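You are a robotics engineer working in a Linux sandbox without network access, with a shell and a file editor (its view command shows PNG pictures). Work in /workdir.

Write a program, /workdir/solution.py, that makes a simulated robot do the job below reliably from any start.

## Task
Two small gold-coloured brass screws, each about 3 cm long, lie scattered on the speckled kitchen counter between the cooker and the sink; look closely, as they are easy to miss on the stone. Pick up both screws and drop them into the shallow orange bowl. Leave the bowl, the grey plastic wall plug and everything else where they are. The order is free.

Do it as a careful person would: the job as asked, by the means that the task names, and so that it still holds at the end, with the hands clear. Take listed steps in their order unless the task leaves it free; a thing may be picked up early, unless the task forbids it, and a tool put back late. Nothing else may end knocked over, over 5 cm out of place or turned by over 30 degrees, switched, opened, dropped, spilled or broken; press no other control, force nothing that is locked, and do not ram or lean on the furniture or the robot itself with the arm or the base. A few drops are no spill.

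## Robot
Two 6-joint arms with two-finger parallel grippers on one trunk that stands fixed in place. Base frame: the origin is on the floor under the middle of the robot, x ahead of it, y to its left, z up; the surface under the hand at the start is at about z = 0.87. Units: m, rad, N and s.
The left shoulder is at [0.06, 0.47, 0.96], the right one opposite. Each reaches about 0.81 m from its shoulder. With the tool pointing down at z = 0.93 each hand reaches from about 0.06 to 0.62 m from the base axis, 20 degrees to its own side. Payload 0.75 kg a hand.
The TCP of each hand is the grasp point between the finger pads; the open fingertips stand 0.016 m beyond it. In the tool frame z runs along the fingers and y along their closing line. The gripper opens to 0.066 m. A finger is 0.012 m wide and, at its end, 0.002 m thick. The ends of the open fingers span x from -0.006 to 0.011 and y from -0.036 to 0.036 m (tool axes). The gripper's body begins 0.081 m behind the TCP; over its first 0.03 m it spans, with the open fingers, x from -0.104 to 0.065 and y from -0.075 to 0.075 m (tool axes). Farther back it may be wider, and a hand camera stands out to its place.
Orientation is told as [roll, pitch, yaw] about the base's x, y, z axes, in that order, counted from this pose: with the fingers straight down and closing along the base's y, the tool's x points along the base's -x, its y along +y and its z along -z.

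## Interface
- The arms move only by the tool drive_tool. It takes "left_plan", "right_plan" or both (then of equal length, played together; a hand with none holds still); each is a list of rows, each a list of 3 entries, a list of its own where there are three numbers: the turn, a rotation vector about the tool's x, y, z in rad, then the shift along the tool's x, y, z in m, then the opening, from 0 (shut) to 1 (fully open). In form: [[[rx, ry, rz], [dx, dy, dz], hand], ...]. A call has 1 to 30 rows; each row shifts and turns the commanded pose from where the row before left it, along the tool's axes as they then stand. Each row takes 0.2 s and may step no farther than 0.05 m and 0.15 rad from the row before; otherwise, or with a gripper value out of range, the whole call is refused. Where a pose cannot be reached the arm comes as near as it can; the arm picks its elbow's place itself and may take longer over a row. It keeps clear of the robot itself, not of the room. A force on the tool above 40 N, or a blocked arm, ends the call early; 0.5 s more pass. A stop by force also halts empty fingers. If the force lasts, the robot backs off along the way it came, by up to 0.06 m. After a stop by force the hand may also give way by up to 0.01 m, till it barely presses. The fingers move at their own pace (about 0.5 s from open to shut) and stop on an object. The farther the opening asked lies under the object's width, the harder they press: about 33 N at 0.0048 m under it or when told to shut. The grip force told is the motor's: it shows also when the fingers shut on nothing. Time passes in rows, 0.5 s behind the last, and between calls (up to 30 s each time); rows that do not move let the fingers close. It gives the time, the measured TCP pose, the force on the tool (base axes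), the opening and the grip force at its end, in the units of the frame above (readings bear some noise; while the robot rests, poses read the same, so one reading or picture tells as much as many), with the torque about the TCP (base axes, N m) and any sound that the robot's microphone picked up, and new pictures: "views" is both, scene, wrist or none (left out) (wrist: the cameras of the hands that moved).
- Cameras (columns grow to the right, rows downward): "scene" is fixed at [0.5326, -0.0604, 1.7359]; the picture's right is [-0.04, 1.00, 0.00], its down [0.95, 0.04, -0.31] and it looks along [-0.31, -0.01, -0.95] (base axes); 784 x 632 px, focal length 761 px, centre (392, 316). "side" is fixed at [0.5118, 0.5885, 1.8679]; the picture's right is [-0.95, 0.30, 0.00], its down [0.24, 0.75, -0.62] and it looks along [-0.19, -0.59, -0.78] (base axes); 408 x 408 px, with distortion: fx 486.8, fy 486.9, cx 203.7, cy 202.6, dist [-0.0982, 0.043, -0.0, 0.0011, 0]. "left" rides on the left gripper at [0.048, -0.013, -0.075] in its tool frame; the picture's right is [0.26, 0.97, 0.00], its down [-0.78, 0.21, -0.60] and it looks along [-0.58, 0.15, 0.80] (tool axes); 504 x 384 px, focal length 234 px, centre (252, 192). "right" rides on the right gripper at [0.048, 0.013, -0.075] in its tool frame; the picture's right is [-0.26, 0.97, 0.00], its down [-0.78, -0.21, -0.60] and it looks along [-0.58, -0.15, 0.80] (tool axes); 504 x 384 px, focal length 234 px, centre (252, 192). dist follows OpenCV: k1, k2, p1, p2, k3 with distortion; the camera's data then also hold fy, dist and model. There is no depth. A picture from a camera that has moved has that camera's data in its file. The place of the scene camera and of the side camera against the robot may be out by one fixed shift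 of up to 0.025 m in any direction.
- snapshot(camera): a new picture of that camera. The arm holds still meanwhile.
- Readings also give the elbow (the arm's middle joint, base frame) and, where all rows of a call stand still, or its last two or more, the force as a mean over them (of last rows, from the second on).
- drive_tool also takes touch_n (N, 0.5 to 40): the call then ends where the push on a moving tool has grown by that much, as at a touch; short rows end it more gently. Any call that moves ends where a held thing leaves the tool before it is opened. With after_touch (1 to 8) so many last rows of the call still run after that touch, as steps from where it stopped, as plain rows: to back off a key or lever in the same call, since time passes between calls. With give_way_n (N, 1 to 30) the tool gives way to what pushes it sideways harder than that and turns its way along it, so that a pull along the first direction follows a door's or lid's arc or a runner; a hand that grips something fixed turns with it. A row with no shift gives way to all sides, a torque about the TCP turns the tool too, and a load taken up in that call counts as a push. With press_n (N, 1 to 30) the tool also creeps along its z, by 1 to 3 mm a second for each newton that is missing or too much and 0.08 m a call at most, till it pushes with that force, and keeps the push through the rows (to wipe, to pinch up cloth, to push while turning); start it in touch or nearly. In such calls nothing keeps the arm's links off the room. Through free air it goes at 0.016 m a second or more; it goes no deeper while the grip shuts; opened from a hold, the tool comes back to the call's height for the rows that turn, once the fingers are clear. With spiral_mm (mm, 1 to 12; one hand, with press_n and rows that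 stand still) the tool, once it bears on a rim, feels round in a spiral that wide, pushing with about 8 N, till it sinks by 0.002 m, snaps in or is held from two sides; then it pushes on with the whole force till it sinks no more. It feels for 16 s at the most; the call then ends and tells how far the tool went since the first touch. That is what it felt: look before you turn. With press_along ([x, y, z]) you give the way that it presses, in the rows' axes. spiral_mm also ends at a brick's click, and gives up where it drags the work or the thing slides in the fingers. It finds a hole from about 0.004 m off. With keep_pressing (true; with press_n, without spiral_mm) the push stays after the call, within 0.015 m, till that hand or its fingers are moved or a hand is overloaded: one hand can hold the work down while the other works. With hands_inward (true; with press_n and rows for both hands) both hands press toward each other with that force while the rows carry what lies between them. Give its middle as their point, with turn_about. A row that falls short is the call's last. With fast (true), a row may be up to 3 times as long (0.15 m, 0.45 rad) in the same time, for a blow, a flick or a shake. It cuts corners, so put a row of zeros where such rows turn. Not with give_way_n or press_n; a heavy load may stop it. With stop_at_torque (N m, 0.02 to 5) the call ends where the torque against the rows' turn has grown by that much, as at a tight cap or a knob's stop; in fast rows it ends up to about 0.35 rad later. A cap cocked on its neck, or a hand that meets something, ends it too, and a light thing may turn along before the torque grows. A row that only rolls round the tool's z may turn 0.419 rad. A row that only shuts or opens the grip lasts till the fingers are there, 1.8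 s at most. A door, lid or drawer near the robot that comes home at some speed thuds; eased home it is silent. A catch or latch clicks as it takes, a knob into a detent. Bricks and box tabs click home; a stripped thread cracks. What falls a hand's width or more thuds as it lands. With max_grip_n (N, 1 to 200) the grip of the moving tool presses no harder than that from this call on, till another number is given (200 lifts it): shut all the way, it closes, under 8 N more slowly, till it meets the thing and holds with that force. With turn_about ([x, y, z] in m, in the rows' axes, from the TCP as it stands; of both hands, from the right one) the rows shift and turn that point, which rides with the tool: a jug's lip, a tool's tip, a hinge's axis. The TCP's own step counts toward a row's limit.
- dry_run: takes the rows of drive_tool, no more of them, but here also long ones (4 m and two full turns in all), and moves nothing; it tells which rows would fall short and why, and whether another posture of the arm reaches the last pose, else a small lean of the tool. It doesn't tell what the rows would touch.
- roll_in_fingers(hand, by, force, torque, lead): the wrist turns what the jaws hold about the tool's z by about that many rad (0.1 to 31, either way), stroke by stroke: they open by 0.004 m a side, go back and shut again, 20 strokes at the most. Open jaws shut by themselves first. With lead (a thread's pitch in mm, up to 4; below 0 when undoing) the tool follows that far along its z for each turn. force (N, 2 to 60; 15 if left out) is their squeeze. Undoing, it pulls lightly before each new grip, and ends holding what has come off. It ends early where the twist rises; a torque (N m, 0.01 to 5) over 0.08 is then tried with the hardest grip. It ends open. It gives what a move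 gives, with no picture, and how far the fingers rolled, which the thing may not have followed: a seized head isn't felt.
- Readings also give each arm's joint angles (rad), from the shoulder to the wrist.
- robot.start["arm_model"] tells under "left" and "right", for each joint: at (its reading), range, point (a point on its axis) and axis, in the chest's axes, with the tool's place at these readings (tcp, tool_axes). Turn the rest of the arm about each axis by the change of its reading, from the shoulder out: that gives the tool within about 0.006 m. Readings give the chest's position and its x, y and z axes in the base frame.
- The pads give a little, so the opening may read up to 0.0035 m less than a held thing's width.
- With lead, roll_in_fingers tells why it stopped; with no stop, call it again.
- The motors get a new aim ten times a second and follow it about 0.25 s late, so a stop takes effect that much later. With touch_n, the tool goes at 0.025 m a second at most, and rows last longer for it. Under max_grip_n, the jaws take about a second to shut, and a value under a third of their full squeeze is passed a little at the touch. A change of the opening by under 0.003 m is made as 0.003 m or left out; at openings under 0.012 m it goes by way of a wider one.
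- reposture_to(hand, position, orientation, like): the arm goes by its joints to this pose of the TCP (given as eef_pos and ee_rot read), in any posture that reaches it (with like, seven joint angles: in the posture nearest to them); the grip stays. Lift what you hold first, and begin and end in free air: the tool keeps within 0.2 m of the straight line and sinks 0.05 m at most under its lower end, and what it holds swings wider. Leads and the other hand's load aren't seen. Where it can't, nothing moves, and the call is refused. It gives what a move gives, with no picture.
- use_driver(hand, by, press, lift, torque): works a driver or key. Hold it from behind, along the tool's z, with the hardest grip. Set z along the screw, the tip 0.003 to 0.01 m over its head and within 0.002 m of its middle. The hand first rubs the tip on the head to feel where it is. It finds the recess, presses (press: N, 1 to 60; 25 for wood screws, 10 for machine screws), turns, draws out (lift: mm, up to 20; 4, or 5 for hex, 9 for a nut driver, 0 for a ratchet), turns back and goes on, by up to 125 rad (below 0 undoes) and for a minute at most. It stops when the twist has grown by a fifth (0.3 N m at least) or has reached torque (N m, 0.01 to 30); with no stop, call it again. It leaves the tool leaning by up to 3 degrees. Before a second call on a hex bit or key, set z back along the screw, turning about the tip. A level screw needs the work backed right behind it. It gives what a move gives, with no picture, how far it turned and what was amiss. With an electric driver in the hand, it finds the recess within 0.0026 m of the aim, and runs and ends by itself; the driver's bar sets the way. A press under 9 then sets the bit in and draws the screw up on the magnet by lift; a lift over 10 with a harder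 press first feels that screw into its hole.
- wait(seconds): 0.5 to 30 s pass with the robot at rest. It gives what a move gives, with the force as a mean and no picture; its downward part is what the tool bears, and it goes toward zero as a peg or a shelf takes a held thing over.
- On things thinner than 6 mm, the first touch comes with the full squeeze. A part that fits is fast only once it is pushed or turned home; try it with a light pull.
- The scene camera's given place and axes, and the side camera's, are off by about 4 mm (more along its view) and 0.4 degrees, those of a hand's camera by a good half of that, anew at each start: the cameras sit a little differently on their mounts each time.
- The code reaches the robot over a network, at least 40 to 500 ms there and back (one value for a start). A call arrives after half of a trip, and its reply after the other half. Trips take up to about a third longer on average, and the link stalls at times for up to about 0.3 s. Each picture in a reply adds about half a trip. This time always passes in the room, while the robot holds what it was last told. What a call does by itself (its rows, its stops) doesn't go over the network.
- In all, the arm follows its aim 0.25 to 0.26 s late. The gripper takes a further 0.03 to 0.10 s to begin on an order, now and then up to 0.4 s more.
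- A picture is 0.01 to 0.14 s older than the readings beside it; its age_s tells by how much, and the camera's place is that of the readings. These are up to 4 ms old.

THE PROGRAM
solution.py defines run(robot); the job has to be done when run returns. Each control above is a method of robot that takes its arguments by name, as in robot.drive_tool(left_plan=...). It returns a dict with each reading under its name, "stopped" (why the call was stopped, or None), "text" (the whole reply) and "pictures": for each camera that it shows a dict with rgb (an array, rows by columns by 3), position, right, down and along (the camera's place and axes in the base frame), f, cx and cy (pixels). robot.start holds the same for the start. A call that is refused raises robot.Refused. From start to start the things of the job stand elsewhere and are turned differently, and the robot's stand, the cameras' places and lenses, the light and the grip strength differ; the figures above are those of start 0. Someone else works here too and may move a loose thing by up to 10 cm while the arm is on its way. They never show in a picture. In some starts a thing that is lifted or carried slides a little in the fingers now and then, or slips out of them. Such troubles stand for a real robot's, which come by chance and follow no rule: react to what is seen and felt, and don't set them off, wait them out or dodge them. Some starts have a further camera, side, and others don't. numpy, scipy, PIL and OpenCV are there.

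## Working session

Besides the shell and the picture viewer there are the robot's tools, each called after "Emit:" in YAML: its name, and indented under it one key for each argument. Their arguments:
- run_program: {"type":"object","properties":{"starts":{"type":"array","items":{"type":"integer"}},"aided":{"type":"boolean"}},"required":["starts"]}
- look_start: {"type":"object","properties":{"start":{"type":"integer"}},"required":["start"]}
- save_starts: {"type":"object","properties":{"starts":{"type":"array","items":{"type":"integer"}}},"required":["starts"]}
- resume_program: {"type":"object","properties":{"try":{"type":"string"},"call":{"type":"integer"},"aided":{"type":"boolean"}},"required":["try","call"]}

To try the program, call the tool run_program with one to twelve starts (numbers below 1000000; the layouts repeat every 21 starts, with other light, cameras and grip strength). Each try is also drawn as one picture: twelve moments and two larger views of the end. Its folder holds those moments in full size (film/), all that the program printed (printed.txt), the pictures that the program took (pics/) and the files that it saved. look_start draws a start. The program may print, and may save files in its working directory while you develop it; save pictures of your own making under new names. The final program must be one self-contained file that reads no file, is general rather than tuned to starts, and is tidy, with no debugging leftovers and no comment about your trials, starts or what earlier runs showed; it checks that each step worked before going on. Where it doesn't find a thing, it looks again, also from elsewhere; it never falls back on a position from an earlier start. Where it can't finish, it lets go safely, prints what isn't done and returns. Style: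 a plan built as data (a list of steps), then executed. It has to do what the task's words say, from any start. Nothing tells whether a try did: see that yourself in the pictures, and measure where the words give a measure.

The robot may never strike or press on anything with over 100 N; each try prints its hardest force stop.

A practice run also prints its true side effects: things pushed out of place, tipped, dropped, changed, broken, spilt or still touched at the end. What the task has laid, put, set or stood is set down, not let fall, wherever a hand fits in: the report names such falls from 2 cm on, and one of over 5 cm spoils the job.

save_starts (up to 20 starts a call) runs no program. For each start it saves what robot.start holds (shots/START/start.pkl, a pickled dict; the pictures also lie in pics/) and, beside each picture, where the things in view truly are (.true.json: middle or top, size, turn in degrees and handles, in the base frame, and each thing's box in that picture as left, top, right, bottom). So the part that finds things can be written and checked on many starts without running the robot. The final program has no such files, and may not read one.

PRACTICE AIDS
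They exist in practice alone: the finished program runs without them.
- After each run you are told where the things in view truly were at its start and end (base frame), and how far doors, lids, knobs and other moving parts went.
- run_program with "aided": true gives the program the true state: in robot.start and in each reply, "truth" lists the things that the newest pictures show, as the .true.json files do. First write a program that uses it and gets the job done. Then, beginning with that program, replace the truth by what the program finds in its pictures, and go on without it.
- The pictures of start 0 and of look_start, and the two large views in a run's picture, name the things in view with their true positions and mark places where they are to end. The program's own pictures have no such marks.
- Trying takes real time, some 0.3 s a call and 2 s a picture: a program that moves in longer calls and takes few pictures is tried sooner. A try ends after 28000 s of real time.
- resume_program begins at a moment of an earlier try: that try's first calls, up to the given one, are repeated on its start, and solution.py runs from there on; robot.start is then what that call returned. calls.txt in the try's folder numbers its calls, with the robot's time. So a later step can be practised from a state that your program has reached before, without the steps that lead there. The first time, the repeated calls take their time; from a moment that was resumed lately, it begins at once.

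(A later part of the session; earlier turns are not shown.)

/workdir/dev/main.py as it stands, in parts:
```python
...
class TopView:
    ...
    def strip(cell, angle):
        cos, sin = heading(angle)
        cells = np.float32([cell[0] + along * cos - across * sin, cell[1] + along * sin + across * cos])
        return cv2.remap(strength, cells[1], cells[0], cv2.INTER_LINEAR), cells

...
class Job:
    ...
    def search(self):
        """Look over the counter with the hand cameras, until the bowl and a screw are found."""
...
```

Emit:
run_program:
  starts: [7,8,10,11,12,13,14,15,16,18,19,20]

```text
start 7: the program ran to its end; ended at 70 s after 42 calls; force stops 1, the hardest at 40 N; side effects: none; picture: runs/007_start7/film.png
truly, at the start (base frame, m): wood screw middle [0.304, 0.297, 0.873], turned -136.0 degrees; bowl middle [0.531, 0.244, 0.896], turned -42.0 degrees; wood screw middle [0.314, 0.163, 0.873], turned -67.0 degrees; wall plug middle [0.46, 0.087, 0.873], turned -30.0 degrees
truly, at the end (base frame, m): wood screw middle [0.528, 0.243, 0.878], turned 61.0 degrees; bowl middle [0.531, 0.244, 0.896], turned -42.0 degrees; wood screw middle [0.54, 0.263, 0.878], turned -123.0 degrees; milk jug middle [0.633, 0.501, 0.94], turned -110.0 degrees; back right burner knob middle [0.264, 0.52, 0.735], turned to 0.0 degrees (shut 0.0, open 160.0); front right burner knob middle [0.264, 0.42, 0.735], turned to 0.0 degrees (shut 0.0, open 160.0); back left burner knob middle [0.264, 0.62, 0.735], turned to 0.0 degrees (shut 0.0, open 160.0)
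truly, parts that move: back right burner knob turns from 0 (shut) to 160 (open) degrees: 0 at the start, 0 to 0 on the way, 0 at the end; front right burner knob turns from 0 (shut) to 160 (open) degrees: 0 at the start, 0 to 0 on the way, 0 at the end; back left burner knob turns from 0 (shut) to 160 (open) degrees: 0 at the start, 0 to 0 on the way, 0 at the end
move the hands out of the view
look over the counter
choose a screw and a hand
hover over the screw
line the fingers up with it
touch the counter
pinch the screw
lift it
carry it over the bowl
lower it into the bowl
let it go
move the hands out of the view
look over the counter
choose a screw and a hand
hover over the screw
line the fingers up with it
touch the counter
pinch the screw
  that failed: the left arm was stopped: stopped in row 1 (left hand): the force on the tool passed its limit at 40 N (the readings are from after the stop); the commanded pose is now the measured one
carry it over the bowl
lower it into the bowl
let it go
move the hands out of the view
look over the counter
Done: both screws are in the bowl.

start 8: the program ran to its end; ended at 77 s after 44 calls; force stops 0; side effects: none; picture: runs/007_start8/film.png
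truly, at the start (base frame, m): wood screw middle [0.337, -0.097, 0.873], turned -63.0 degrees; bowl middle [0.463, -0.027, 0.896], turned -99.0 degrees; wood screw middle [0.357, -0.246, 0.873], turned 10.0 degrees; wall plug middle [0.46, -0.276, 0.873], turned -30.0 degrees; milk jug middle [0.633, 0.451, 0.94], turned -110.0 degrees; back right burner knob middle [0.264, 0.47, 0.735], turned to 0.0 degrees (shut 0.0, open 160.0); back left burner knob middle [0.264, 0.57, 0.735], turned to 0.0 degrees (shut 0.0, open 160.0); front right burner knob middle [0.264, 0.37, 0.735], turned to 0.0 degrees (shut 0.0, open 160.0); front left burner knob middle [0.264, 0.67, 0.735], turned to 0.0 degrees (shut 0.0, open 160.0)
truly, at the end (base frame, m): wood screw middle [0.452, -0.023, 0.878], turned -44.0 degrees; bowl middle [0.463, -0.027, 0.896], turned -99.0 degrees; wood screw middle [0.469, -0.041, 0.878], turned -40.0 degrees; wall plug middle [0.46, -0.276, 0.873], turned -30.0 degrees; milk jug middle [0.633, 0.451, 0.94], turned -110.0 degrees; back right burner knob middle [0.264, 0.47, 0.735], turned to 0.0 degrees (shut 0.0, open 160.0); back left burner knob middle [0.264, 0.57, 0.735], turned to 0.0 degrees (shut 0.0, open 160.0); front right burner knob middle [0.264, 0.37, 0.735], turned to 0.0 degrees (shut 0.0, open 160.0)
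truly, parts that move: back right burner knob turns from 0 (shut) to 160 (open) degrees: 0 at the start, 0 to 0 on the way, 0 at the end; back left burner knob turns from 0 (shut) to 160 (open) degrees: 0 at the start, 0 to 0 on the way, 0 at the end; front right burner knob turns from 0 (shut) to 160 (open) degrees: 0 at the start, 0 to 0 on the way, 0 at the end; front left burner knob turns from 0 (shut) to 160 (open) degrees: 0 at the start, 0 to 0 on the way, 0 at the end; left sink cupboard door turns from 0 (shut) to 95 (open) degrees: 0 at the start, 0 to 0 on the way, 0 at the end; pot cupboard door turns from 0 (shut) to 95 (open) degrees: 0 at the start, 0 to 0 on the way, 0 at the end
move the hands out of the view
look over the counter
choose a screw and a hand
hover over the screw
line the fingers up with it
touch the counter
pinch the screw
lift it
carry it over the bowl
lower it into the bowl
let it go
move the hands out of the view
look over the counter
choose a screw and a hand
hover over the screw
line the fingers up with it
touch the counter
pinch the screw
lift it
carry it over the bowl
lower it into the bowl
let it go
move the hands out of the view
look over the counter
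Done: both screws are in the bowl.

start 10: the program ran to its end; ended at 90 s after 42 calls; force stops 1, the hardest at 40 N; side effects: none; picture: runs/007_start10/film.png
truly, at the start (base frame, m): wood screw middle [0.306, -0.133, 0.873], turned -100.0 degrees; bowl middle [0.482, -0.007, 0.896], turned -114.0 degrees; wood screw middle [0.313, -0.219, 0.873], turned -125.0 degrees; wall plug middle [0.46, -0.253, 0.873], turned -30.0 degrees; milk jug middle [0.633, 0.401, 0.94], turned -110.0 degrees; back left burner knob middle [0.264, 0.52, 0.735], turned to 0.0 degrees (shut 0.0, open 160.0); back right burner knob middle [0.264, 0.42, 0.735], turned to 0.0 degrees (shut 0.0, open 160.0)
truly, at the end (base frame, m): wood screw middle [0.47, 0.002, 0.878], turned -43.0 degrees; bowl middle [0.482, -0.007, 0.896], turned -114.0 degrees; wood screw middle [0.491, -0.016, 0.878], turned -43.0 degrees; wall plug middle [0.46, -0.253, 0.873], turned -30.0 degrees; milk jug middle [0.633, 0.401, 0.94], turned -110.0 degrees; back left burner knob middle [0.264, 0.52, 0.735], turned to 0.0 degrees (shut 0.0, open 160.0); back right burner knob middle [0.264, 0.42, 0.735], turned to 0.0 degrees (shut 0.0, open 160.0); front left burner knob middle [0.264, 0.62, 0.735], turned to 0.0 degrees (shut 0.0, open 160.0); front right burner knob middle [0.264, 0.32, 0.735], turned to 0.0 degrees (shut 0.0, open 160.0)
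truly, parts that move: back left burner knob turns from 0 (shut) to 160 (open) degrees: 0 at the start, 0 to 0 on the way, 0 at the end; back right burner knob turns from 0 (shut) to 160 (open) degrees: 0 at the start, 0 to 0 on the way, 0 at the end; front left burner knob turns from 0 (shut) to 160 (open) degrees: 0 at the start, 0 to 0 on the way, 0 at the end; front right burner knob turns from 0 (shut) to 160 (open) degrees: 0 at the start, 0 to 0 on the way, 0 at the end; pot cupboard door turns from 0 (shut) to 95 (open) degrees: 0 at the start, 0 to 0 on the way, 0 at the end
move the hands out of the view
look over the counter
choose a screw and a hand
hover over the screw
line the fingers up with it
touch the counter
pinch the screw
  that failed: the right arm was stopped: stopped in row 1 (right hand): the force on the tool passed its limit at 40 N (the readings are from after the stop); the commanded pose is now the measured one
carry it over the bowl
lower it into the bowl
let it go
move the hands out of the view
look over the counter
choose a screw and a hand
hover over the screw
line the fingers up with it
touch the counter
pinch the screw
lift it
carry it over the bowl
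lower it into the bowl
let it go
move the hands out of the view
look over the counter
Done: both screws are in the bowl.

start 11: the program ran to its end; ended at 74 s after 38 calls; force stops 0; side effects: none; picture: runs/007_start11/film.png
truly, at the start (base frame, m): wood screw middle [0.309, 0.232, 0.873], turned -64.0 degrees; bowl middle [0.454, 0.082, 0.896], turned 92.0 degrees; wood screw middle [0.292, 0.154, 0.873], turned 148.0 degrees; milk jug middle [0.633, 0.451, 0.94], turned -110.0 degrees; front right burner knob middle [0.264, 0.37, 0.735], turned to 0.0 degrees (shut 0.0, open 160.0); back right burner knob middle [0.264, 0.47, 0.735], turned to 0.0 degrees (shut 0.0, open 160.0); back left burner knob middle [0.264, 0.57, 0.735], turned to 0.0 degrees (shut 0.0, open 160.0)
truly, at the end (base frame, m): wood screw middle [0.438, 0.074, 0.878], turned 49.0 degrees; bowl middle [0.454, 0.082, 0.896], turned 92.0 degrees; wood screw middle [0.462, 0.094, 0.878], turned -104.0 degrees; milk jug middle [0.633, 0.451, 0.94], turned -110.0 degrees; back right burner knob middle [0.264, 0.47, 0.735], turned to 0.0 degrees (shut 0.0, open 160.0); front right burner knob middle [0.264, 0.37, 0.735], turned to 0.0 degrees (shut 0.0, open 160.0); back left burner knob middle [0.264, 0.57, 0.735], turned to 0.0 degrees (shut 0.0, open 160.0)
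truly, parts that move: front right burner knob turns from 0 (shut) to 160 (open) degrees: 0 at the start, 0 to 0 on the way, 0 at the end; back right burner knob turns from 0 (shut) to 160 (open) degrees: 0 at the start, 0 to 0 on the way, 0 at the end; back left burner knob turns from 0 (shut) to 160 (open) degrees: 0 at the start, 0 to 0 on the way, 0 at the end; pot cupboard door turns from 0 (shut) to 95 (open) degrees: 0 at the start, 0 to 0 on the way, 0 at the end
move the hands out of the view
look over the counter
choose a screw and a hand
hover over the screw
line the fingers up with it
touch the counter
pinch the screw
lift it
carry it over the bowl
lower it into the bowl
let it go
move the hands out of the view
look over the counter
choose a screw and a hand
hover over the screw
line the fingers up with it
touch the counter
pinch the screw
lift it
carry it over the bowl
lower it into the bowl
let it go
move the hands out of the view
look over the counter
Done: both screws are in the bowl.

start 12: the program ran to its end; ended at 76 s after 39 calls; force stops 0; side effects: none; picture: runs/007_start12/film.png
truly, at the start (base frame, m): wood screw middle [0.444, 0.08, 0.873], turned -60.0 degrees; bowl middle [0.566, 0.069, 0.896], turned 109.0 degrees; wood screw middle [0.431, -0.001, 0.873], turned -128.0 degrees; wall plug middle [0.584, -0.16, 0.873], turned -30.0 degrees; front right burner knob middle [0.264, 0.37, 0.735], turned to 0.0 degrees (shut 0.0, open 160.0)
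truly, at the end (base frame, m): wood screw middle [0.572, 0.082, 0.878], turned -132.0 degrees; bowl middle [0.566, 0.069, 0.896], turned 109.0 degrees; wood screw middle [0.548, 0.061, 0.878], turned -131.0 degrees; milk jug middle [0.633, 0.451, 0.94], turned -110.0 degrees
truly, parts that move: front right burner knob turns from 0 (shut) to 160 (open) degrees: 0 at the start, 0 to 0 on the way, 0 at the end; back right burner knob turns from 0 (shut) to 160 (open) degrees: 0 at the start, 0 to 0 on the way, 0 at the end; back left burner knob turns from 0 (shut) to 160 (open) degrees: 0 at the start, 0 to 0 on the way, 0 at the end; pot cupboard door turns from 0 (shut) to 95 (open) degrees: 0 at the start, 0 to 0 on the way, 0 at the end
move the hands out of the view
look over the counter
choose a screw and a hand
hover over the screw
line the fingers up with it
touch the counter
pinch the screw
lift it
carry it over the bowl
lower it into the bowl
let it go
move the hands out of the view
look over the counter
choose a screw and a hand
hover over the screw
line the fingers up with it
touch the counter
pinch the screw
lift it
carry it over the bowl
lower it into the bowl
let it go
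move the hands out of the view
look over the counter
Done: both screws are in the bowl.

start 13: the program ran to its end; ended at 106 s after 55 calls; force stops 0; side effects: none; picture: runs/007_start13/film.png
truly, at the start (base frame, m): wood screw middle [0.475, 0.063, 0.873], turned -117.0 degrees; bowl middle [0.59, 0.073, 0.896], turned -174.0 degrees; wood screw middle [0.457, 0.023, 0.873], turned 131.0 degrees; wall plug middle [0.629, -0.16, 0.873], turned -30.0 degrees
truly, at the end (base frame, m): wood screw middle [0.577, 0.067, 0.878], turned -135.0 degrees; bowl middle [0.59, 0.073, 0.896], turned -174.0 degrees; wood screw middle [0.603, 0.076, 0.878], turned 40.0 degrees; back right burner knob middle [0.314, 0.47, 0.735], turned to 0.0 degrees (shut 0.0, open 160.0); back left burner knob middle [0.314, 0.57, 0.735], turned to 0.0 degrees (shut 0.0, open 160.0); front right burner knob middle [0.314, 0.37, 0.735], turned to 0.0 degrees (shut 0.0, open 160.0); milk jug middle [0.683, 0.451, 0.94], turned -110.0 degrees
truly, parts that move: back right burner knob turns from 0 (shut) to 160 (open) degrees: 0 at the start, 0 to 0 on the way, 0 at the end; back left burner knob turns from 0 (shut) to 160 (open) degrees: 0 at the start, 0 to 0 on the way, 0 at the end; front right burner knob turns from 0 (shut) to 160 (open) degrees: 0 at the start, 0 to 0 on the way, 0 at the end; front left burner knob turns from 0 (shut) to 160 (open) degrees: 0 at the start, 0 to 0 on the way, 0 at the end; pot cupboard door turns from 0 (shut) to 95 (open) degrees: 0 at the start, 0 to 0 on the way, 0 at the end
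move the hands out of the view
look over the counter
choose a screw and a hand
hover over the screw
line the fingers up with it
touch the counter
pinch the screw
lift it
carry it over the bowl
lower it into the bowl
let it go
move the hands out of the view
look over the counter
choose a screw and a hand
hover over the screw
line the fingers up with it
touch the counter
pinch the screw
  that failed: the fingers closed on nothing
move the hands out of the view
look over the counter
choose a screw and a hand
hover over the screw
line the fingers up with it
touch the counter
pinch the screw
lift it
carry it over the bowl
lower it into the bowl
let it go
move the hands out of the view
look over the counter
Done: both screws are in the bowl.

start 14: the program ran to its end; ended at 79 s after 38 calls; force stops 0; side effects: none; picture: runs/007_start14/film.png
truly, at the start (base frame, m): wood screw middle [0.331, -0.177, 0.873], turned -154.0 degrees; bowl middle [0.505, -0.055, 0.896], turned -103.0 degrees; wood screw middle [0.328, -0.287, 0.873], turned 11.0 degrees; wall plug middle [0.46, -0.276, 0.873], turned -30.0 degrees; milk jug middle [0.633, 0.401, 0.94], turned -110.0 degrees; back left burner knob middle [0.264, 0.52, 0.735], turned to 0.0 degrees (shut 0.0, open 160.0); back right burner knob middle [0.264, 0.42, 0.735], turned to 0.0 degrees (shut 0.0, open 160.0); front left burner knob middle [0.264, 0.62, 0.735], turned to 0.0 degrees (shut 0.0, open 160.0); front right burner knob middle [0.264, 0.32, 0.735], turned to 0.0 degrees (shut 0.0, open 160.0); cooker gas lever middle [0.806, 0.396, 1.293], turned to 90.0 degrees (shut 0.0, open 90.0)
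truly, at the end (base frame, m): wood screw middle [0.491, -0.036, 0.878], turned 109.0 degrees; bowl middle [0.505, -0.055, 0.896], turned -103.0 degrees; wood screw middle [0.507, -0.063, 0.878], turned -45.0 degrees; wall plug middle [0.46, -0.276, 0.873], turned -30.0 degrees; milk jug middle [0.633, 0.401, 0.94], turned -110.0 degrees; back left burner knob middle [0.264, 0.52, 0.735], turned to 0.0 degrees (shut 0.0, open 160.0); back right burner knob middle [0.264, 0.42, 0.735], turned to 0.0 degrees (shut 0.0, open 160.0); front left burner knob middle [0.264, 0.62, 0.735], turned to 0.0 degrees (shut 0.0, open 160.0); front right burner knob middle [0.264, 0.32, 0.735], turned to 0.0 degrees (shut 0.0, open 160.0)
truly, parts that move: back left burner knob turns from 0 (shut) to 160 (open) degrees: 0 at the start, 0 to 0 on the way, 0 at the end; back right burner knob turns from 0 (shut) to 160 (open) degrees: 0 at the start, 0 to 0 on the way, 0 at the end; front left burner knob turns from 0 (shut) to 160 (open) degrees: 0 at the start, 0 to 0 on the way, 0 at the end; front right burner knob turns from 0 (shut) to 160 (open) degrees: 0 at the start, 0 to 0 on the way, 0 at the end; cooker gas lever turns from 0 (shut) to 90 (open) degrees: 90 at the start, 90 to 90 on the way, 90 at the end; pot cupboard door turns from 0 (shut) to 95 (open) degrees: 0 at the start, 0 to 0 on the way, 0 at the end; left sink cupboard door turns from 0 (shut) to 95 (open) degrees: 0 at the start, 0 to 0 on the way, 0 at the end
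move the hands out of the view
look over the counter
choose a screw and a hand
hover over the screw
line the fingers up with it
touch the counter
pinch the screw
lift it
carry it over the bowl
lower it into the bowl
  that failed: the right arm was stopped: stopped in row 5 (right hand): the held thing left the tool; the commanded pose is now the measured one
move the hands out of the view
look over the counter
choose a screw and a hand
hover over the screw
line the fingers up with it
touch the counter
pinch the screw
lift it
carry it over the bowl
lower it into the bowl
let it go
move the hands out of the view
look over the counter
Done: both screws are in the bowl.

start 15: the program ran to its end; ended at 104 s after 56 calls; force stops 0; side effects: none; picture: runs/007_start15/film.png
truly, at the start (base frame, m): wood screw middle [0.301, 0.164, 0.873], turned 85.0 degrees; bowl middle [0.556, 0.123, 0.896], turned -107.0 degrees; wood screw middle [0.29, 0.021, 0.873], turned 87.0 degrees; wall plug middle [0.46, -0.142, 0.873], turned -30.0 degrees; milk jug middle [0.633, 0.401, 0.94], turned -110.0 degrees; front right burner knob middle [0.264, 0.32, 0.735], turned to 0.0 degrees (shut 0.0, open 160.0); back right burner knob middle [0.264, 0.42, 0.735], turned to 0.0 degrees (shut 0.0, open 160.0)
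truly, at the end (base frame, m): wood screw middle [0.551, 0.118, 0.878], turned -133.0 degrees; bowl middle [0.556, 0.123, 0.896], turned -107.0 degrees; wood screw middle [0.56, 0.137, 0.878], turned 54.0 degrees; milk jug middle [0.633, 0.401, 0.94], turned -110.0 degrees; front right burner knob middle [0.264, 0.32, 0.735], turned to 0.0 degrees (shut 0.0, open 160.0)
truly, parts that move: front right burner knob turns from 0 (shut) to 160 (open) degrees: 0 at the start, 0 to 0 on the way, 0 at the end; back right burner knob turns from 0 (shut) to 160 (open) degrees: 0 at the start, 0 to 0 on the way, 0 at the end; back left burner knob turns from 0 (shut) to 160 (open) degrees: 0 at the start, 0 to 0 on the way, 0 at the end; front left burner knob turns from 0 (shut) to 160 (open) degrees: 0 at the start, 0 to 0 on the way, 0 at the end; pot cupboard door turns from 0 (shut) to 95 (open) degrees: 0 at the start, 0 to 0 on the way, 0 at the end
move the hands out of the view
look over the counter
choose a screw and a hand
hover over the screw
line the fingers up with it
touch the counter
pinch the screw
  that failed: the fingers closed on nothing
move the hands out of the view
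look over the counter
choose a screw and a hand
hover over the screw
line the fingers up with it
touch the counter
pinch the screw
lift it
carry it over the bowl
lower it into the bowl
let it go
move the hands out of the view
look over the counter
choose a screw and a hand
hover over the screw
line the fingers up with it
touch the counter
pinch the screw
lift it
carry it over the bowl
lower it into the bowl
let it go
move the hands out of the view
look over the counter
Done: both screws are in the bowl.

start 16: the program ran to its end; ended at 101 s after 40 calls; force stops 0; side effects: none; picture: runs/007_start16/film.png
truly, at the start (base frame, m): wood screw middle [0.317, 0.02, 0.873], turned 87.0 degrees; bowl middle [0.484, -0.071, 0.896], turned 105.0 degrees; wood screw middle [0.336, -0.185, 0.873], turned 19.0 degrees; wall plug middle [0.46, -0.228, 0.873], turned -30.0 degrees
truly, at the end (base frame, m): wood screw middle [0.479, -0.063, 0.878], turned 132.0 degrees; bowl middle [0.484, -0.071, 0.896], turned 105.0 degrees; wood screw middle [0.491, -0.08, 0.878], turned -47.0 degrees; milk jug middle [0.633, 0.451, 0.94], turned -110.0 degrees; wall plug middle [0.46, -0.228, 0.873], turned -30.0 degrees; back right burner knob middle [0.264, 0.47, 0.735], turned to 0.0 degrees (shut 0.0, open 160.0); back left burner knob middle [0.264, 0.57, 0.735], turned to 0.0 degrees (shut 0.0, open 160.0); front right burner knob middle [0.264, 0.37, 0.735], turned to 0.0 degrees (shut 0.0, open 160.0)
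truly, parts that move: back right burner knob turns from 0 (shut) to 160 (open) degrees: 0 at the start, 0 to 0 on the way, 0 at the end; back left burner knob turns from 0 (shut) to 160 (open) degrees: 0 at the start, 0 to 0 on the way, 0 at the end; front right burner knob turns from 0 (shut) to 160 (open) degrees: 0 at the start, 0 to 0 on the way, 0 at the end; pot cupboard door turns from 0 (shut) to 95 (open) degrees: 0 at the start, 0 to 0 on the way, 0 at the end
move the hands out of the view
look over the counter
choose a screw and a hand
hover over the screw
line the fingers up with it
touch the counter
pinch the screw
lift it
carry it over the bowl
lower it into the bowl
let it go
move the hands out of the view
look over the counter
choose a screw and a hand
hover over the screw
line the fingers up with it
touch the counter
pinch the screw
lift it
carry it over the bowl
lower it into the bowl
let it go
move the hands out of the view
look over the counter
Done: both screws are in the bowl.

start 18: the program ran to its end; ended at 80 s after 43 calls; force stops 0; side effects: none; picture: runs/007_start18/film.png
truly, at the start (base frame, m): wood screw middle [0.319, 0.097, 0.873], turned -64.0 degrees; bowl middle [0.549, 0.096, 0.896], turned 14.0 degrees; wood screw middle [0.308, 0.008, 0.873], turned 5.0 degrees; wall plug middle [0.46, -0.069, 0.873], turned -30.0 degrees; front right burner knob middle [0.264, 0.37, 0.735], turned to 0.0 degrees (shut 0.0, open 160.0)
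truly, at the end (base frame, m): wood screw middle [0.553, 0.101, 0.878], turned 52.0 degrees; bowl middle [0.549, 0.096, 0.896], turned 14.0 degrees; wood screw middle [0.545, 0.089, 0.878], turned 48.0 degrees; milk jug middle [0.633, 0.451, 0.94], turned -110.0 degrees; back right burner knob middle [0.264, 0.47, 0.735], turned to 0.0 degrees (shut 0.0, open 160.0); front right burner knob middle [0.264, 0.37, 0.735], turned to 0.0 degrees (shut 0.0, open 160.0); back left burner knob middle [0.264, 0.57, 0.735], turned to 0.0 degrees (shut 0.0, open 160.0)
truly, parts that move: front right burner knob turns from 0 (shut) to 160 (open) degrees: 0 at the start, 0 to 0 on the way, 0 at the end; back right burner knob turns from 0 (shut) to 160 (open) degrees: 0 at the start, 0 to 0 on the way, 0 at the end; back left burner knob turns from 0 (shut) to 160 (open) degrees: 0 at the start, 0 to 0 on the way, 0 at the end; pot cupboard door turns from 0 (shut) to 95 (open) degrees: 0 at the start, 0 to 0 on the way, 0 at the end
move the hands out of the view
look over the counter
choose a screw and a hand
hover over the screw
line the fingers up with it
touch the counter
pinch the screw
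lift it
carry it over the bowl
lower it into the bowl
let it go
move the hands out of the view
look over the counter
choose a screw and a hand
hover over the screw
line the fingers up with it
touch the counter
pinch the screw
lift it
carry it over the bowl
lower it into the bowl
let it go
move the hands out of the view
look over the counter
Done: both screws are in the bowl.

start 19: the program ran to its end; ended at 73 s after 39 calls; force stops 0; side effects: none; picture: runs/007_start19/film.png
truly, at the start (base frame, m): wood screw middle [0.333, 0.208, 0.873], turned -106.0 degrees; bowl middle [0.57, 0.104, 0.896], turned 15.0 degrees; wood screw middle [0.336, 0.171, 0.873], turned 118.0 degrees; wall plug middle [0.46, -0.016, 0.873], turned -30.0 degrees; front right burner knob middle [0.264, 0.37, 0.735], turned to 0.0 degrees (shut 0.0, open 160.0); milk jug middle [0.633, 0.451, 0.94], turned -110.0 degrees; back right burner knob middle [0.264, 0.47, 0.735], turned to 0.0 degrees (shut 0.0, open 160.0)
truly, at the end (base frame, m): wood screw middle [0.567, 0.098, 0.878], turned -128.0 degrees; bowl middle [0.57, 0.104, 0.896], turned 15.0 degrees; wood screw middle [0.582, 0.113, 0.878], turned 58.0 degrees; milk jug middle [0.633, 0.451, 0.94], turned -110.0 degrees
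truly, parts that move: front right burner knob turns from 0 (shut) to 160 (open) degrees: 0 at the start, 0 to 0 on the way, 0 at the end; back right burner knob turns from 0 (shut) to 160 (open) degrees: 0 at the start, 0 to 0 on the way, 0 at the end; back left burner knob turns from 0 (shut) to 160 (open) degrees: 0 at the start, 0 to 0 on the way, 0 at the end; pot cupboard door turns from 0 (shut) to 95 (open) degrees: 0 at the start, 0 to 0 on the way, 0 at the end
move the hands out of the view
look over the counter
choose a screw and a hand
hover over the screw
line the fingers up with it
touch the counter
pinch the screw
lift it
carry it over the bowl
lower it into the bowl
let it go
move the hands out of the view
look over the counter
choose a screw and a hand
hover over the screw
line the fingers up with it
touch the counter
pinch the screw
lift it
carry it over the bowl
lower it into the bowl
let it go
move the hands out of the view
look over the counter
Done: both screws are in the bowl.

start 20: the program ran to its end; ended at 87 s after 43 calls; force stops 0; side effects: none; picture: runs/007_start20/film.png
truly, at the start (base frame, m): wood screw middle [0.324, 0.249, 0.873], turned -17.0 degrees; bowl middle [0.494, 0.128, 0.896], turned -144.0 degrees; wood screw middle [0.334, 0.065, 0.873], turned -29.0 degrees; front right burner knob middle [0.264, 0.37, 0.735], turned to 0.0 degrees (shut 0.0, open 160.0); wall plug middle [0.46, -0.015, 0.873], turned -30.0 degrees; milk jug middle [0.633, 0.451, 0.94], turned -110.0 degrees; back right burner knob middle [0.264, 0.47, 0.735], turned to 0.0 degrees (shut 0.0, open 160.0)
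truly, at the end (base frame, m): wood screw middle [0.498, 0.139, 0.878], turned 54.0 degrees; bowl middle [0.494, 0.128, 0.896], turned -144.0 degrees; wood screw middle [0.485, 0.118, 0.878], turned 50.0 degrees; back right burner knob middle [0.264, 0.47, 0.735], turned to 0.0 degrees (shut 0.0, open 160.0); milk jug middle [0.633, 0.451, 0.94], turned -110.0 degrees; back left burner knob middle [0.264, 0.57, 0.735], turned to 0.0 degrees (shut 0.0, open 160.0); front right burner knob middle [0.264, 0.37, 0.735], turned to 0.0 degrees (shut 0.0, open 160.0)
truly, parts that move: front right burner knob turns from 0 (shut) to 160 (open) degrees: 0 at the start, 0 to 0 on the way, 0 at the end; back right burner knob turns from 0 (shut) to 160 (open) degrees: 0 at the start, 0 to 0 on the way, 0 at the end; back left burner knob turns from 0 (shut) to 160 (open) degrees: 0 at the start, 0 to 0 on the way, 0 at the end; pot cupboard door turns from 0 (shut) to 95 (open) degrees: 0 at the start, 0 to 0 on the way, 0 at the end
move the hands out of the view
look over the counter
choose a screw and a hand
hover over the screw
line the fingers up with it
touch the counter
pinch the screw
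lift it
carry it over the bowl
lower it into the bowl
let it go
move the hands out of the view
look over the counter
choose a screw and a hand
hover over the screw
line the fingers up with it
touch the counter
pinch the screw
lift it
carry it over the bowl
lower it into the bowl
let it go
move the hands out of the view
look over the counter
Done: both screws are in the bowl.
```

```bash
cd /workdir && python dev/summ.py 007 | cut -c1-260; for s in 7 10 13 15 14; do echo "--- $s"; grep -B14 -A4 FAILED runs/007_start$s/dev.txt | grep -v "bowl \[" | cut -c1-200; done
```

```text
007_start10 Fmax 28 regmin (83, 84) cnt 01122 w 155,056,056,056,056,056 drop ['0.81', '0.79'] cost 0.53 bowlmove [0.2 0.1]
    touch [(4, '-1.4 -0.8 1.0 h -0.5'), (4, '0.2 0.6 0.7 h -0.3')] ['== FAILED the right arm was stopped: stopped in row 1 (right hand): the force on the tool passed its limit at 40 N (the readings are from after the stop); the commanded pose is now the measur
007_start11 Fmax 31 regmin (10, 10) cnt 01122 w 058,055,055,055,055,055 drop ['0.21', '0.21'] cost 0.8 bowlmove [0.1 0.1]
    touch [(3, '1.1 -0.4 -0.4 h -0.6'), (3, '1.7 -0.2 -0.4 h -0.5')] [] 
007_start12 Fmax 24 regmin (12, 12) cnt 02132 w 056,049,049,055,053,054 drop ['0.84', '1.07'] cost 1.35 bowlmove [0.2 0.2]
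    touch [(3, '-0.9 -1.1 0.7 h 2.6'), (3, '4.4 2.3 1.0 h 2.7')] [] 
007_start13 Fmax 30 regmin (13, 13) cnt 021132 w 053,053,053,,049,049,049 drop ['1.64', '2.03'] cost 3.87 bowlmove [0.1 0.  0. ]
    touch [(4, '2.8 0.4 0.6 h -0.2'), (2, '-1.5 0.1 1.1 h 4.0'), (6, '0.5 -0.8 0.1 h -4.1')] ['== FAILED the fingers closed on nothing'] 
007_start14 Fmax 31 regmin (10, 10) cnt 0122 w 055,,055,049,049 drop ['0.44', '0.44'] cost 0.75 bowlmove [0.4 0.9]
    touch [(4, '1.9 1.9 0.2 h 0.3'), (3, '2.8 -0.1 0.2 h -0.1')] ['== FAILED the right arm was stopped: stopped in row 5 (right hand): the held thing left the tool; the commanded pose is now the measured one'] {"pped in row 5 (right hand): the held thing left 
007_start15 Fmax 31 regmin (54, 54) cnt 001122 w ,056,056,056,056,056,056 drop ['0.44', '0.52'] cost 0.28 bowlmove [0. 0. 0.]
    touch [(5, '0.2 1.3 -0.6 h 4.7'), (5, '1.1 1.3 -0.1 h -2.9'), (4, '0.6 0.5 -0.6 h -3.0')] ['== FAILED the fingers closed on nothing'] 
007_start16 Fmax 33 regmin (14, 14) cnt 02132 w 058,058,058,058,058,058 drop ['0.33', '0.29'] cost 0.74 bowlmove [0.  0.1]
    touch [(3, '0.3 1.7 -0.0 h 1.7'), (3, '2.2 -1.2 -0.4 h 3.5')] [] 
007_start18 Fmax 26 regmin (7, 7) cnt 01122 w 055,049,049,055,055,055 drop ['0.57', '0.55'] cost 0.52 bowlmove [0.2 0.1]
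    touch [(3, '0.6 1.1 0.1 h -0.6'), (5, '1.3 -0.0 -0.4 h -1.1')] [] 
007_start19 Fmax 31 regmin (71, 71) cnt 01222 w 055,055,055,055,055,055 drop ['0.74', '0.81'] cost 0.47 bowlmove [0.  0.1]
    touch [(3, '0.7 0.9 0.4 h 0.8'), (3, '1.0 1.3 -0.3 h 1.0')] [] 
007_start20 Fmax 33 regmin (94, 94) cnt 01122 w 05,05,05,056,056,056 drop ['0.2', '0.2'] cost 0.74 bowlmove [0.  0.1]
    touch [(7, '1.2 -3.0 0.6 h 3.9'), (4, '3.2 -1.3 0.3 h -0.0')] [] 
007_start7 Fmax 27 regmin (15, 15) cnt 03232 w 054,05,05,162,054,054 drop ['0.19', '0.65'] cost 0.44 bowlmove [0.  0.1]
    touch [(4, '-0.3 -0.5 0.7 h -2.6'), (5, '1.4 1.7 -0.3 h -2.2')] ['== FAILED the left arm was stopped: stopped in row 1 (left hand): the force on the tool passed its limit at 40 N (the readings are from after the stop); the commanded pose is now the measure
007_start8 Fmax 34 regmin (10, 10) cnt 02122 w 055,055,055,055,055,055 drop ['0.38', '0.4'] cost 0.66 bowlmove [0. 0.]
    touch [(5, '1.0 0.4 0.7 h -3.2'), (4, '0.4 0.1 -0.1 h -3.1')] [] 
--- 7
    bars [([0.3207, 0.1468], 23, 0.302, 0.91)]
    miss -0.7 -0.4 -0.1 h 22.4
    == touch the counter
    t46.5 left at [0.3209 0.1454 0.8743] lag [ 2.1 -0.8  5.1] [-0.3 -0.5  0.1] F [1.2, -2.4, 6.8] w 0.0221 None []
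    t47.5 left at [0.3207 0.1458 0.8715] lag [ 1.9 -0.5  5.3] [-0.2 -0.5  0.1] F [2.3, -2.7, 6.5] w 0.0221 None []
    t48.5 left at [0.3208 0.146  0.8685] lag [ 2.  -0.3  5.3] [-0.2 -0.5  0.1] F [2.1, -2.8, 6.2] w 0.0221 None []
    t49.5 left at [0.321  0.1454 0.8672] lag [ 2.2 -0.9  7. ] [-0.3 -0.7  0.1] F [0.6, 0.2, 11.3] w 0.0224 None []
    t50.5 left at [0.3213 0.1449 0.8672] lag [ 2.5 -1.3 10. ] [-0.3 -0.7  0.1] F [3.9, -3.4, 20.3] w 0.0232 None []
    reg 105/105 [  6.4 -16.7  -3.3] [ 0.9 -0.9  1.3]
    bars [([0.3193, 0.1461], 23, 0.271, 0.89)]
    miss 1.4 1.7 -0.3 h -2.2
    == pinch the screw
    t51.9 left at [0.3209 0.1466 0.868 ] lag [ 2.1  0.2 10.3] [-0.3 -0.7  0.1] F [-3.2, 2.3, -1.1] w 0.0162 stopped in row 1 (left hand): the force on the tool passed its limit at 40 N (the readings a
    == FAILED the left arm was stopped: stopped in row 1 (left hand): the force on the tool passed its limit at 40 N (the readings are from after the stop); the commanded pose is now the measured one
    == carry it over the bowl
    reg 94/94 [  6.4 -16.7  -3.4] [ 0.9 -0.8  1.3]
    drop 0.65 [0.542 0.241 0.887] [-27.  -6.  -0.]
--- 10
    bars [([0.3163, -0.227], -36, 0.207, 0.95)]
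    miss -1.7 -0.8 0.5 h 22.1
    == touch the counter
    t16.2 right at [ 0.3158 -0.2257  0.8745] lag [2.  2.4 5.4] [ 0.6 -0.6 -0.3] F [0.8, 2.0, 6.8] w 0.022 None []
    t17.5 right at [ 0.3154 -0.2261  0.8711] lag [1.6 2.1 5. ] [ 0.7 -0.6 -0.3] F [-0.2, 1.9, 5.5] w 0.022 None []
    t18.7 right at [ 0.316  -0.226   0.8698] lag [2.2 2.2 6.7] [ 0.6 -0.7 -0.3] F [1.3, 0.5, 12.1] w 0.022 None []
    t20.0 right at [ 0.3163 -0.2257  0.8698] lag [2.5 2.4 9.7] [ 0.7 -0.8 -0.3] F [0.3, 1.2, 19.5] w 0.0226 None []
    reg 96/96 [-8.1 -3.6  0.7] [ 3.5  1.4 -2.7]
    bars [([0.317, -0.2272], -35, 0.269, 0.63)]
    miss -1.4 -0.8 1.0 h -0.5
    == pinch the screw
    t22.5 right at [ 0.3159 -0.2261  0.8694] lag [2.1 2.  9.6] [ 0.9 -0.8 -0.3] F [3.1, 2.8, -0.4] w 0.0155 stopped in row 1 (right hand): the force on the tool passed its limit at 40 N (the readings 
    == FAILED the right arm was stopped: stopped in row 1 (right hand): the force on the tool passed its limit at 40 N (the readings are from after the stop); the commanded pose is now the measured on
    == carry it over the bowl
    reg 83/84 [-8.1 -3.8  0.9] [ 3.5  1.4 -2.7]
    drop 0.81 [ 0.493 -0.022  0.891] [ 47. -24.   0.]
--- 13
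    t54.3 left at [0.4369 0.0185 0.8913] lag [3.4 0.1 7.7] [-0.5 -0.2  0.4] F [1.9, -0.7, 5.9] w 0.0217 None []
    reg 136/136 [-12.   -9.   -6.4] [ 0.5 -2.4  0.8]
    bars [([0.4403, 0.0155], 41, 0.252, 0.88)]
    miss -0.7 -0.1 0.5 h 21.8
    == touch the counter
    t56.4 left at [0.4385 0.0163 0.875 ] lag [2.3 0.1 5.5] [-0.3  0.2 -0.2] F [-4.7, 5.4, 3.4] w 0.0217 None []
    t57.6 left at [0.4393 0.0149 0.8742] lag [ 3.1 -1.3  7.7] [-0.5 -0.2 -0.1] F [4.4, -4.6, 5.9] w 0.0217 None []
    reg 107/107 [-12.2  -9.1  -6.6] [ 0.5 -2.4  0.7]
    bars [([0.4404, 0.0156], 42, 0.264, 0.97)]
    miss -1.5 0.1 1.1 h 4.0
    == pinch the screw
    t60.1 left at [0.4386 0.0152 0.8713] lag [ 2.6 -0.9  5. ] [-0.4 -0.1 -0.2] F [5.4, -4.7, 5.6] w 0.0 None []
    == FAILED the fingers closed on nothing
    == move the hands out of the view
    t62.3 left at [0.4239 0.0317 0.9626] lag [  0.4  -1.  -22.4] [ 1.6  1.7 -0.1] F [2.8, -3.6, -6.6] w 0.0 None []
    t66.0 left at [0.3017 0.4708 1.1209] lag [ 1.7  0.7 -9.1] [-1.3  1.4  0.4] F [0.8, -1.0, -9.5] w 0.0657 None []
    == look over the counter
--- 15
    bars [([0.3175, 0.157], -5, 0.428, 0.72), ([0.3076, 0.0147], -3, 0.34, 0.99), ([0.2773, -0.0711], -89, 0.147, 0.0), ([0.2777, 0.0679], 89, 0.11, 0.0)]
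    miss -0.4 -0.8 -0.3 h 22.4
    == touch the counter
    t16.9 left at [0.3072 0.0133 0.8817] lag [ 2.5  0.6 -8.9] [ 1.1 -0.1  0.1] F [7.2, -13.4, 1.3] w 0.0223 None []
    t18.0 left at [0.3068 0.0139 0.8795] lag [ 2.1  1.2 -8.1] [ 1.1 -0.1  0.1] F [5.0, -8.8, 0.6] w 0.0223 None []
    t19.0 left at [0.3071 0.0134 0.8787] lag [ 2.3  0.8 -5.9] [ 0.9 -0.3  0.1] F [4.6, -10.1, 2.0] w 0.0223 None []
    t20.1 left at [0.3075 0.0131 0.8768] lag [ 2.7  0.4 -4.8] [ 0.7 -0.4  0.1] F [4.5, -8.8, 2.0] w 0.0223 None []
    t21.1 left at [0.3071 0.0134 0.8748] lag [ 2.3  0.8 -3.8] [ 0.6 -0.3  0.1] F [3.7, -8.9, 3.2] w 0.0223 None []
    reg 110/110 [19.7 -0.3 -3.6] [1.1 1.5 1.5]
    bars [([0.3071, 0.0147], -4, 0.336, 0.88), ([0.2764, -0.0639], 88, 0.191, 0.0), ([0.2768, 0.0766], -88, 0.068, 0.24), ([0.3278, 0.1539], 6, 0.065, 0.0)]
    miss 0.2 1.3 -0.6 h 4.7
    == pinch the screw
    t23.6 left at [0.3069 0.0132 0.8744] lag [ 2.   0.7 -4.1] [ 0.5 -0.1  0.1] F [2.0, -5.4, 2.5] w 0.0 None []
    == FAILED the fingers closed on nothing
    == move the hands out of the view
    t25.7 left at [0.3076 0.0161 0.9642] lag [  1.8   0.3 -20.8] [2.4 0.6 0.2] F [0.4, -1.8, -7.7] w 0.0 None []
    t29.3 left at [0.3016 0.4731 1.1262] lag [ 1.6  3.  -3.8] [-0.3  0.9 -0. ] F [0.5, -1.0, -7.3] w 0.0657 None []
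    == look over the counter
--- 14
    miss 1.9 1.9 0.2 h 0.3
    == pinch the screw
    t23.0 right at [ 0.3147 -0.1769  0.8702] lag [ 3.8  2.  11.6] [ 0.6 -1.3  0.1] F [4.5, 2.8, 20.0] w 0.0055 None []
    == lift it
    t24.9 right at [ 0.3134 -0.1802  0.8973] lag [ -1.2  -3.1 -12.7] [-1.4  1.2 -0.2] F [-0.2, -1.2, -9.1] w 0.0055 None []
    == carry it over the bowl
    reg 93/93 [-12.7   2.   -4.2] [-4.1 -4.9  4.4]
    drop 0.44 [ 0.478 -0.049  0.889] [ 44. -16.  -0.]
    t30.0 right at [ 0.4624 -0.065   0.9641] lag [-0.4 -1.  -0.9] [-0.5  0.1 -0.2] F [-21.7, -20.3, -6.9] w 0.0055 None []
    reg 188/188 [-17.1   5.   -5.5] [-4.3 -5.   1.6]
    == lower it into the bowl
    t32.7 right at [ 0.4747 -0.0521  0.9063] lag [-0.8 -0.5  3.1] [-0.4  0.2 -0.2] F [-17.6, -15.9, -6.3] w 0.0 stopped in row 5 (right hand): the held thing left the tool; the commanded pose is now t
    == FAILED the right arm was stopped: stopped in row 5 (right hand): the held thing left the tool; the commanded pose is now the measured one
    == move the hands out of the view
    t34.6 right at [ 0.4634 -0.0633  0.9647] lag [  0.6  -0.  -20.3] [-1.2  1.4 -0. ] F [-2.7, -2.9, -10.7] w 0.0 None []
    t38.1 right at [ 0.3011 -0.4718  1.1212] lag [ 1.1 -1.8 -8.8] [1.  0.8 0.2] F [1.3, 0.2, -10.9] w 0.0658 None []
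    == look over the counter
```

```bash
cd /workdir && cat > dev/touch.py <<'EOF'
import sys,re,glob,ast,numpy as np
def nums(t): return np.array(t.replace(',',' ').split(),float)
for d in sorted(sum((glob.glob(f'runs/{a}*') for a in sys.argv[1:]),[])):
    try: L=open(d+'/dev.txt').read().splitlines()
    except FileNotFoundError: continue
    step=None; line=''
    for l in L:
        l=l.strip()
        if l.startswith('=='):
            if step=='pinch the screw': print(d[10:].ljust(8),lean,line); line=''
            step=l[3:]
            if step=='pinch the screw': line+=' ||'
        elif l.startswith('cost'): lean=nums(re.search(r'\[(.*)\]',l).group(1))[1:].astype(int).tolist()
        elif l.startswith('t') and step in('touch the counter','pinch the screw'):
            m=re.search(r'at \[(.*?)\] lag \[(.*?)\].* F \[(.*?)\] w (\S+)',l)
            line+=f' {(nums(m[1])[2]-.87)*1e3:.1f}/{nums(m[2])[2]:.1f}/{nums(m[3])[2]:.0f}'+(f' w{m[4]}' if step[0]=='p' else '')
EOF
python dev/touch.py 006 007
```

```text
tart1    [0, 0]  3.9/4.6/5 0.9/4.6/6 0.4/7.1/10 || 0.9/7.0/9 w0.0056
tart1    [-16, 4]  7.2/5.2/6 3.4/4.4/10 3.3/7.3/17 || 3.6/7.0/11 w0.0056
tart2    [0, 0]  4.1/5.9/5 1.5/6.3/5 -0.3/7.5/8 -0.4/10.4/14 || -0.1/10.4/13 w0.0058
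tart2    [0, 0]  4.3/3.9/5 0.8/3.4/5 -0.8/4.8/8 -0.9/7.7/13 || -0.6/7.8/11 w0.0058
tart3    [0, 0]  2.9/5.7/6 0.9/6.7/8 0.9/9.7/15 || 1.3/9.7/10 w0.0054
tart3    [0, 0]  4.4/8.6/5 2.6/9.8/10 2.6/12.8/15 || 2.8/12.9/9 w0.0054
tart4    [0, 0]  4.5/5.0/7 1.1/4.6/7 -1.5/5.0/12 -1.5/8.0/18 || -1.5/7.8/16 w0.0056
tart4    [0, 0]  4.4/3.9/6 1.6/4.1/6 -1.2/4.3/8 -1.2/7.3/17 || -1.3/7.3/13 w0.0056
tart5    [0, 0]  3.8/5.7/7 1.0/5.9/7 -0.9/7.0/11 -1.0/9.9/19 || -1.2/9.8/19 w0.0056
tart5    [0, 0]  3.9/6.5/5 1.0/6.6/6 -1.3/7.3/10 -1.4/10.2/17 || -1.3/10.3/16 w0.0056
tart6    [-4, 0]  4.2/4.7/6 1.6/5.1/6 -1.9/4.6/6 -3.3/6.2/10 -3.3/9.2/13 || -3.3/9.2/8 w0.0054
tart6    [0, 0]  4.7/5.8/6 2.3/6.4/7 -0.3/6.8/7 -3.5/6.6/6 -3.9/9.2/15 || -3.6/9.2/15 w0.0054
tart10   [0, 0]  4.5/5.4/7 1.1/5.0/6 -0.2/6.7/12 -0.2/9.7/20 || -0.6/9.6/-0 w0.0155
tart10   [0, 0]  3.8/16.5/7 0.1/15.8/6 -0.3/18.4/14 -0.3/21.4/19 || -0.2/21.5/16 w0.0056
tart11   [0, 0]  2.7/4.0/6 -0.1/4.2/8 -1.0/6.3/12 || -0.6/6.3/16 w0.0058
tart11   [0, 0]  2.4/4.5/6 0.5/5.6/7 -1.0/7.1/18 || -0.6/7.0/17 w0.0055
tart12   [-8, -2]  5.7/6.1/6 2.5/5.9/8 2.5/8.9/10 || 2.3/8.6/7 w0.0056
tart12   [-16, 0]  4.8/3.2/1 3.6/5.0/3 2.6/7.0/5 || 2.4/6.7/10 w0.0055
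tart13   [-16, 0]  6.1/5.8/5 4.2/7.0/6 1.7/7.5/5 -0.6/8.2/6 || -2.4/6.0/6 w0.0053
tart13   [0, -14]  5.0/5.5/3 4.2/7.7/6 || 1.3/5.0/6 w0.0
tart13   [0, -14]  8.3/7.8/6 3.9/6.3/4 2.2/7.6/6 -1.3/7.1/6 -4.0/7.4/7 -4.3/10.2/13 || -4.9/9.4/12 w0.0049
tart14   [0, 0]  3.6/6.7/7 0.0/6.1/7 -0.5/8.6/16 -0.5/11.6/22 || 0.2/11.6/20 w0.0055
tart14   [0, 0]  2.5/8.0/8 -0.2/8.3/7 -0.9/10.6/15 || -0.1/10.6/15 w0.0055
tart15   [0, 0]  11.7/-8.9/1 9.5/-8.1/1 8.7/-5.9/2 6.8/-4.8/2 4.8/-3.8/3 || 4.4/-4.1/2 w0.0
tart15   [0, 0]  4.7/6.1/6 2.3/6.7/7 -2.3/5.1/6 -3.2/7.2/13 -3.2/10.2/19 || -2.9/10.2/18 w0.0056
tart15   [0, 0]  3.6/7.0/6 0.2/6.6/5 -3.1/6.3/5 -3.2/9.2/14 || -2.9/9.3/14 w0.0056
tart16   [0, 0]  4.2/4.8/6 1.6/5.2/10 1.6/8.2/16 || 2.0/8.5/15 w0.0058
tart16   [-12, 2]  5.4/3.9/6 3.8/5.3/8 3.7/8.2/14 || 3.4/8.1/13 w0.0058
tart18   [-4, 0]  2.6/5.3/4 0.0/5.7/5 -0.6/8.1/14 || -0.8/7.9/13 w0.0055
tart18   [0, 0]  6.2/7.0/6 2.4/6.2/6 -0.5/6.3/5 -1.3/8.5/13 -1.2/11.6/17 || -1.3/11.4/13 w0.0055
tart19   [0, 0]  3.4/5.8/7 0.7/6.1/12 0.7/9.1/17 || 0.8/9.1/17 w0.0055
tart19   [0, 0]  4.1/6.0/7 1.3/6.2/6 0.9/8.8/13 || 0.8/8.6/11 w0.0055
tart20   [0, 0]  13.6/-4.6/3 11.6/-3.6/4 9.9/-2.3/4 9.1/-0.1/4 6.4/0.2/6 5.6/2.4/6 3.6/3.4/8 || 3.4/2.9/7 w0.005
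tart20   [0, 0]  4.3/4.3/8 1.3/4.3/7 -0.2/5.8/12 -0.1/8.9/22 || 0.2/9.0/21 w0.0056
tart7    [0, 0]  3.3/3.9/7 1.1/4.7/7 -2.4/4.2/8 -2.9/6.7/18 || -2.6/6.7/17 w0.0054
tart7    [0, 0]  4.3/5.1/7 1.5/5.3/6 -1.5/5.3/6 -2.8/7.0/11 -2.8/10.0/20 || -2.0/10.3/-1 w0.0162
tart8    [0, 0]  4.4/5.1/6 2.2/5.9/7 -0.6/6.1/7 -2.8/6.9/7 -3.2/9.5/15 || -3.4/9.3/13 w0.0055
tart8    [0, 0]  4.0/5.8/7 0.7/5.4/7 -1.9/5.8/7 -2.9/7.9/14 || -3.0/8.0/16 w0.0055
```

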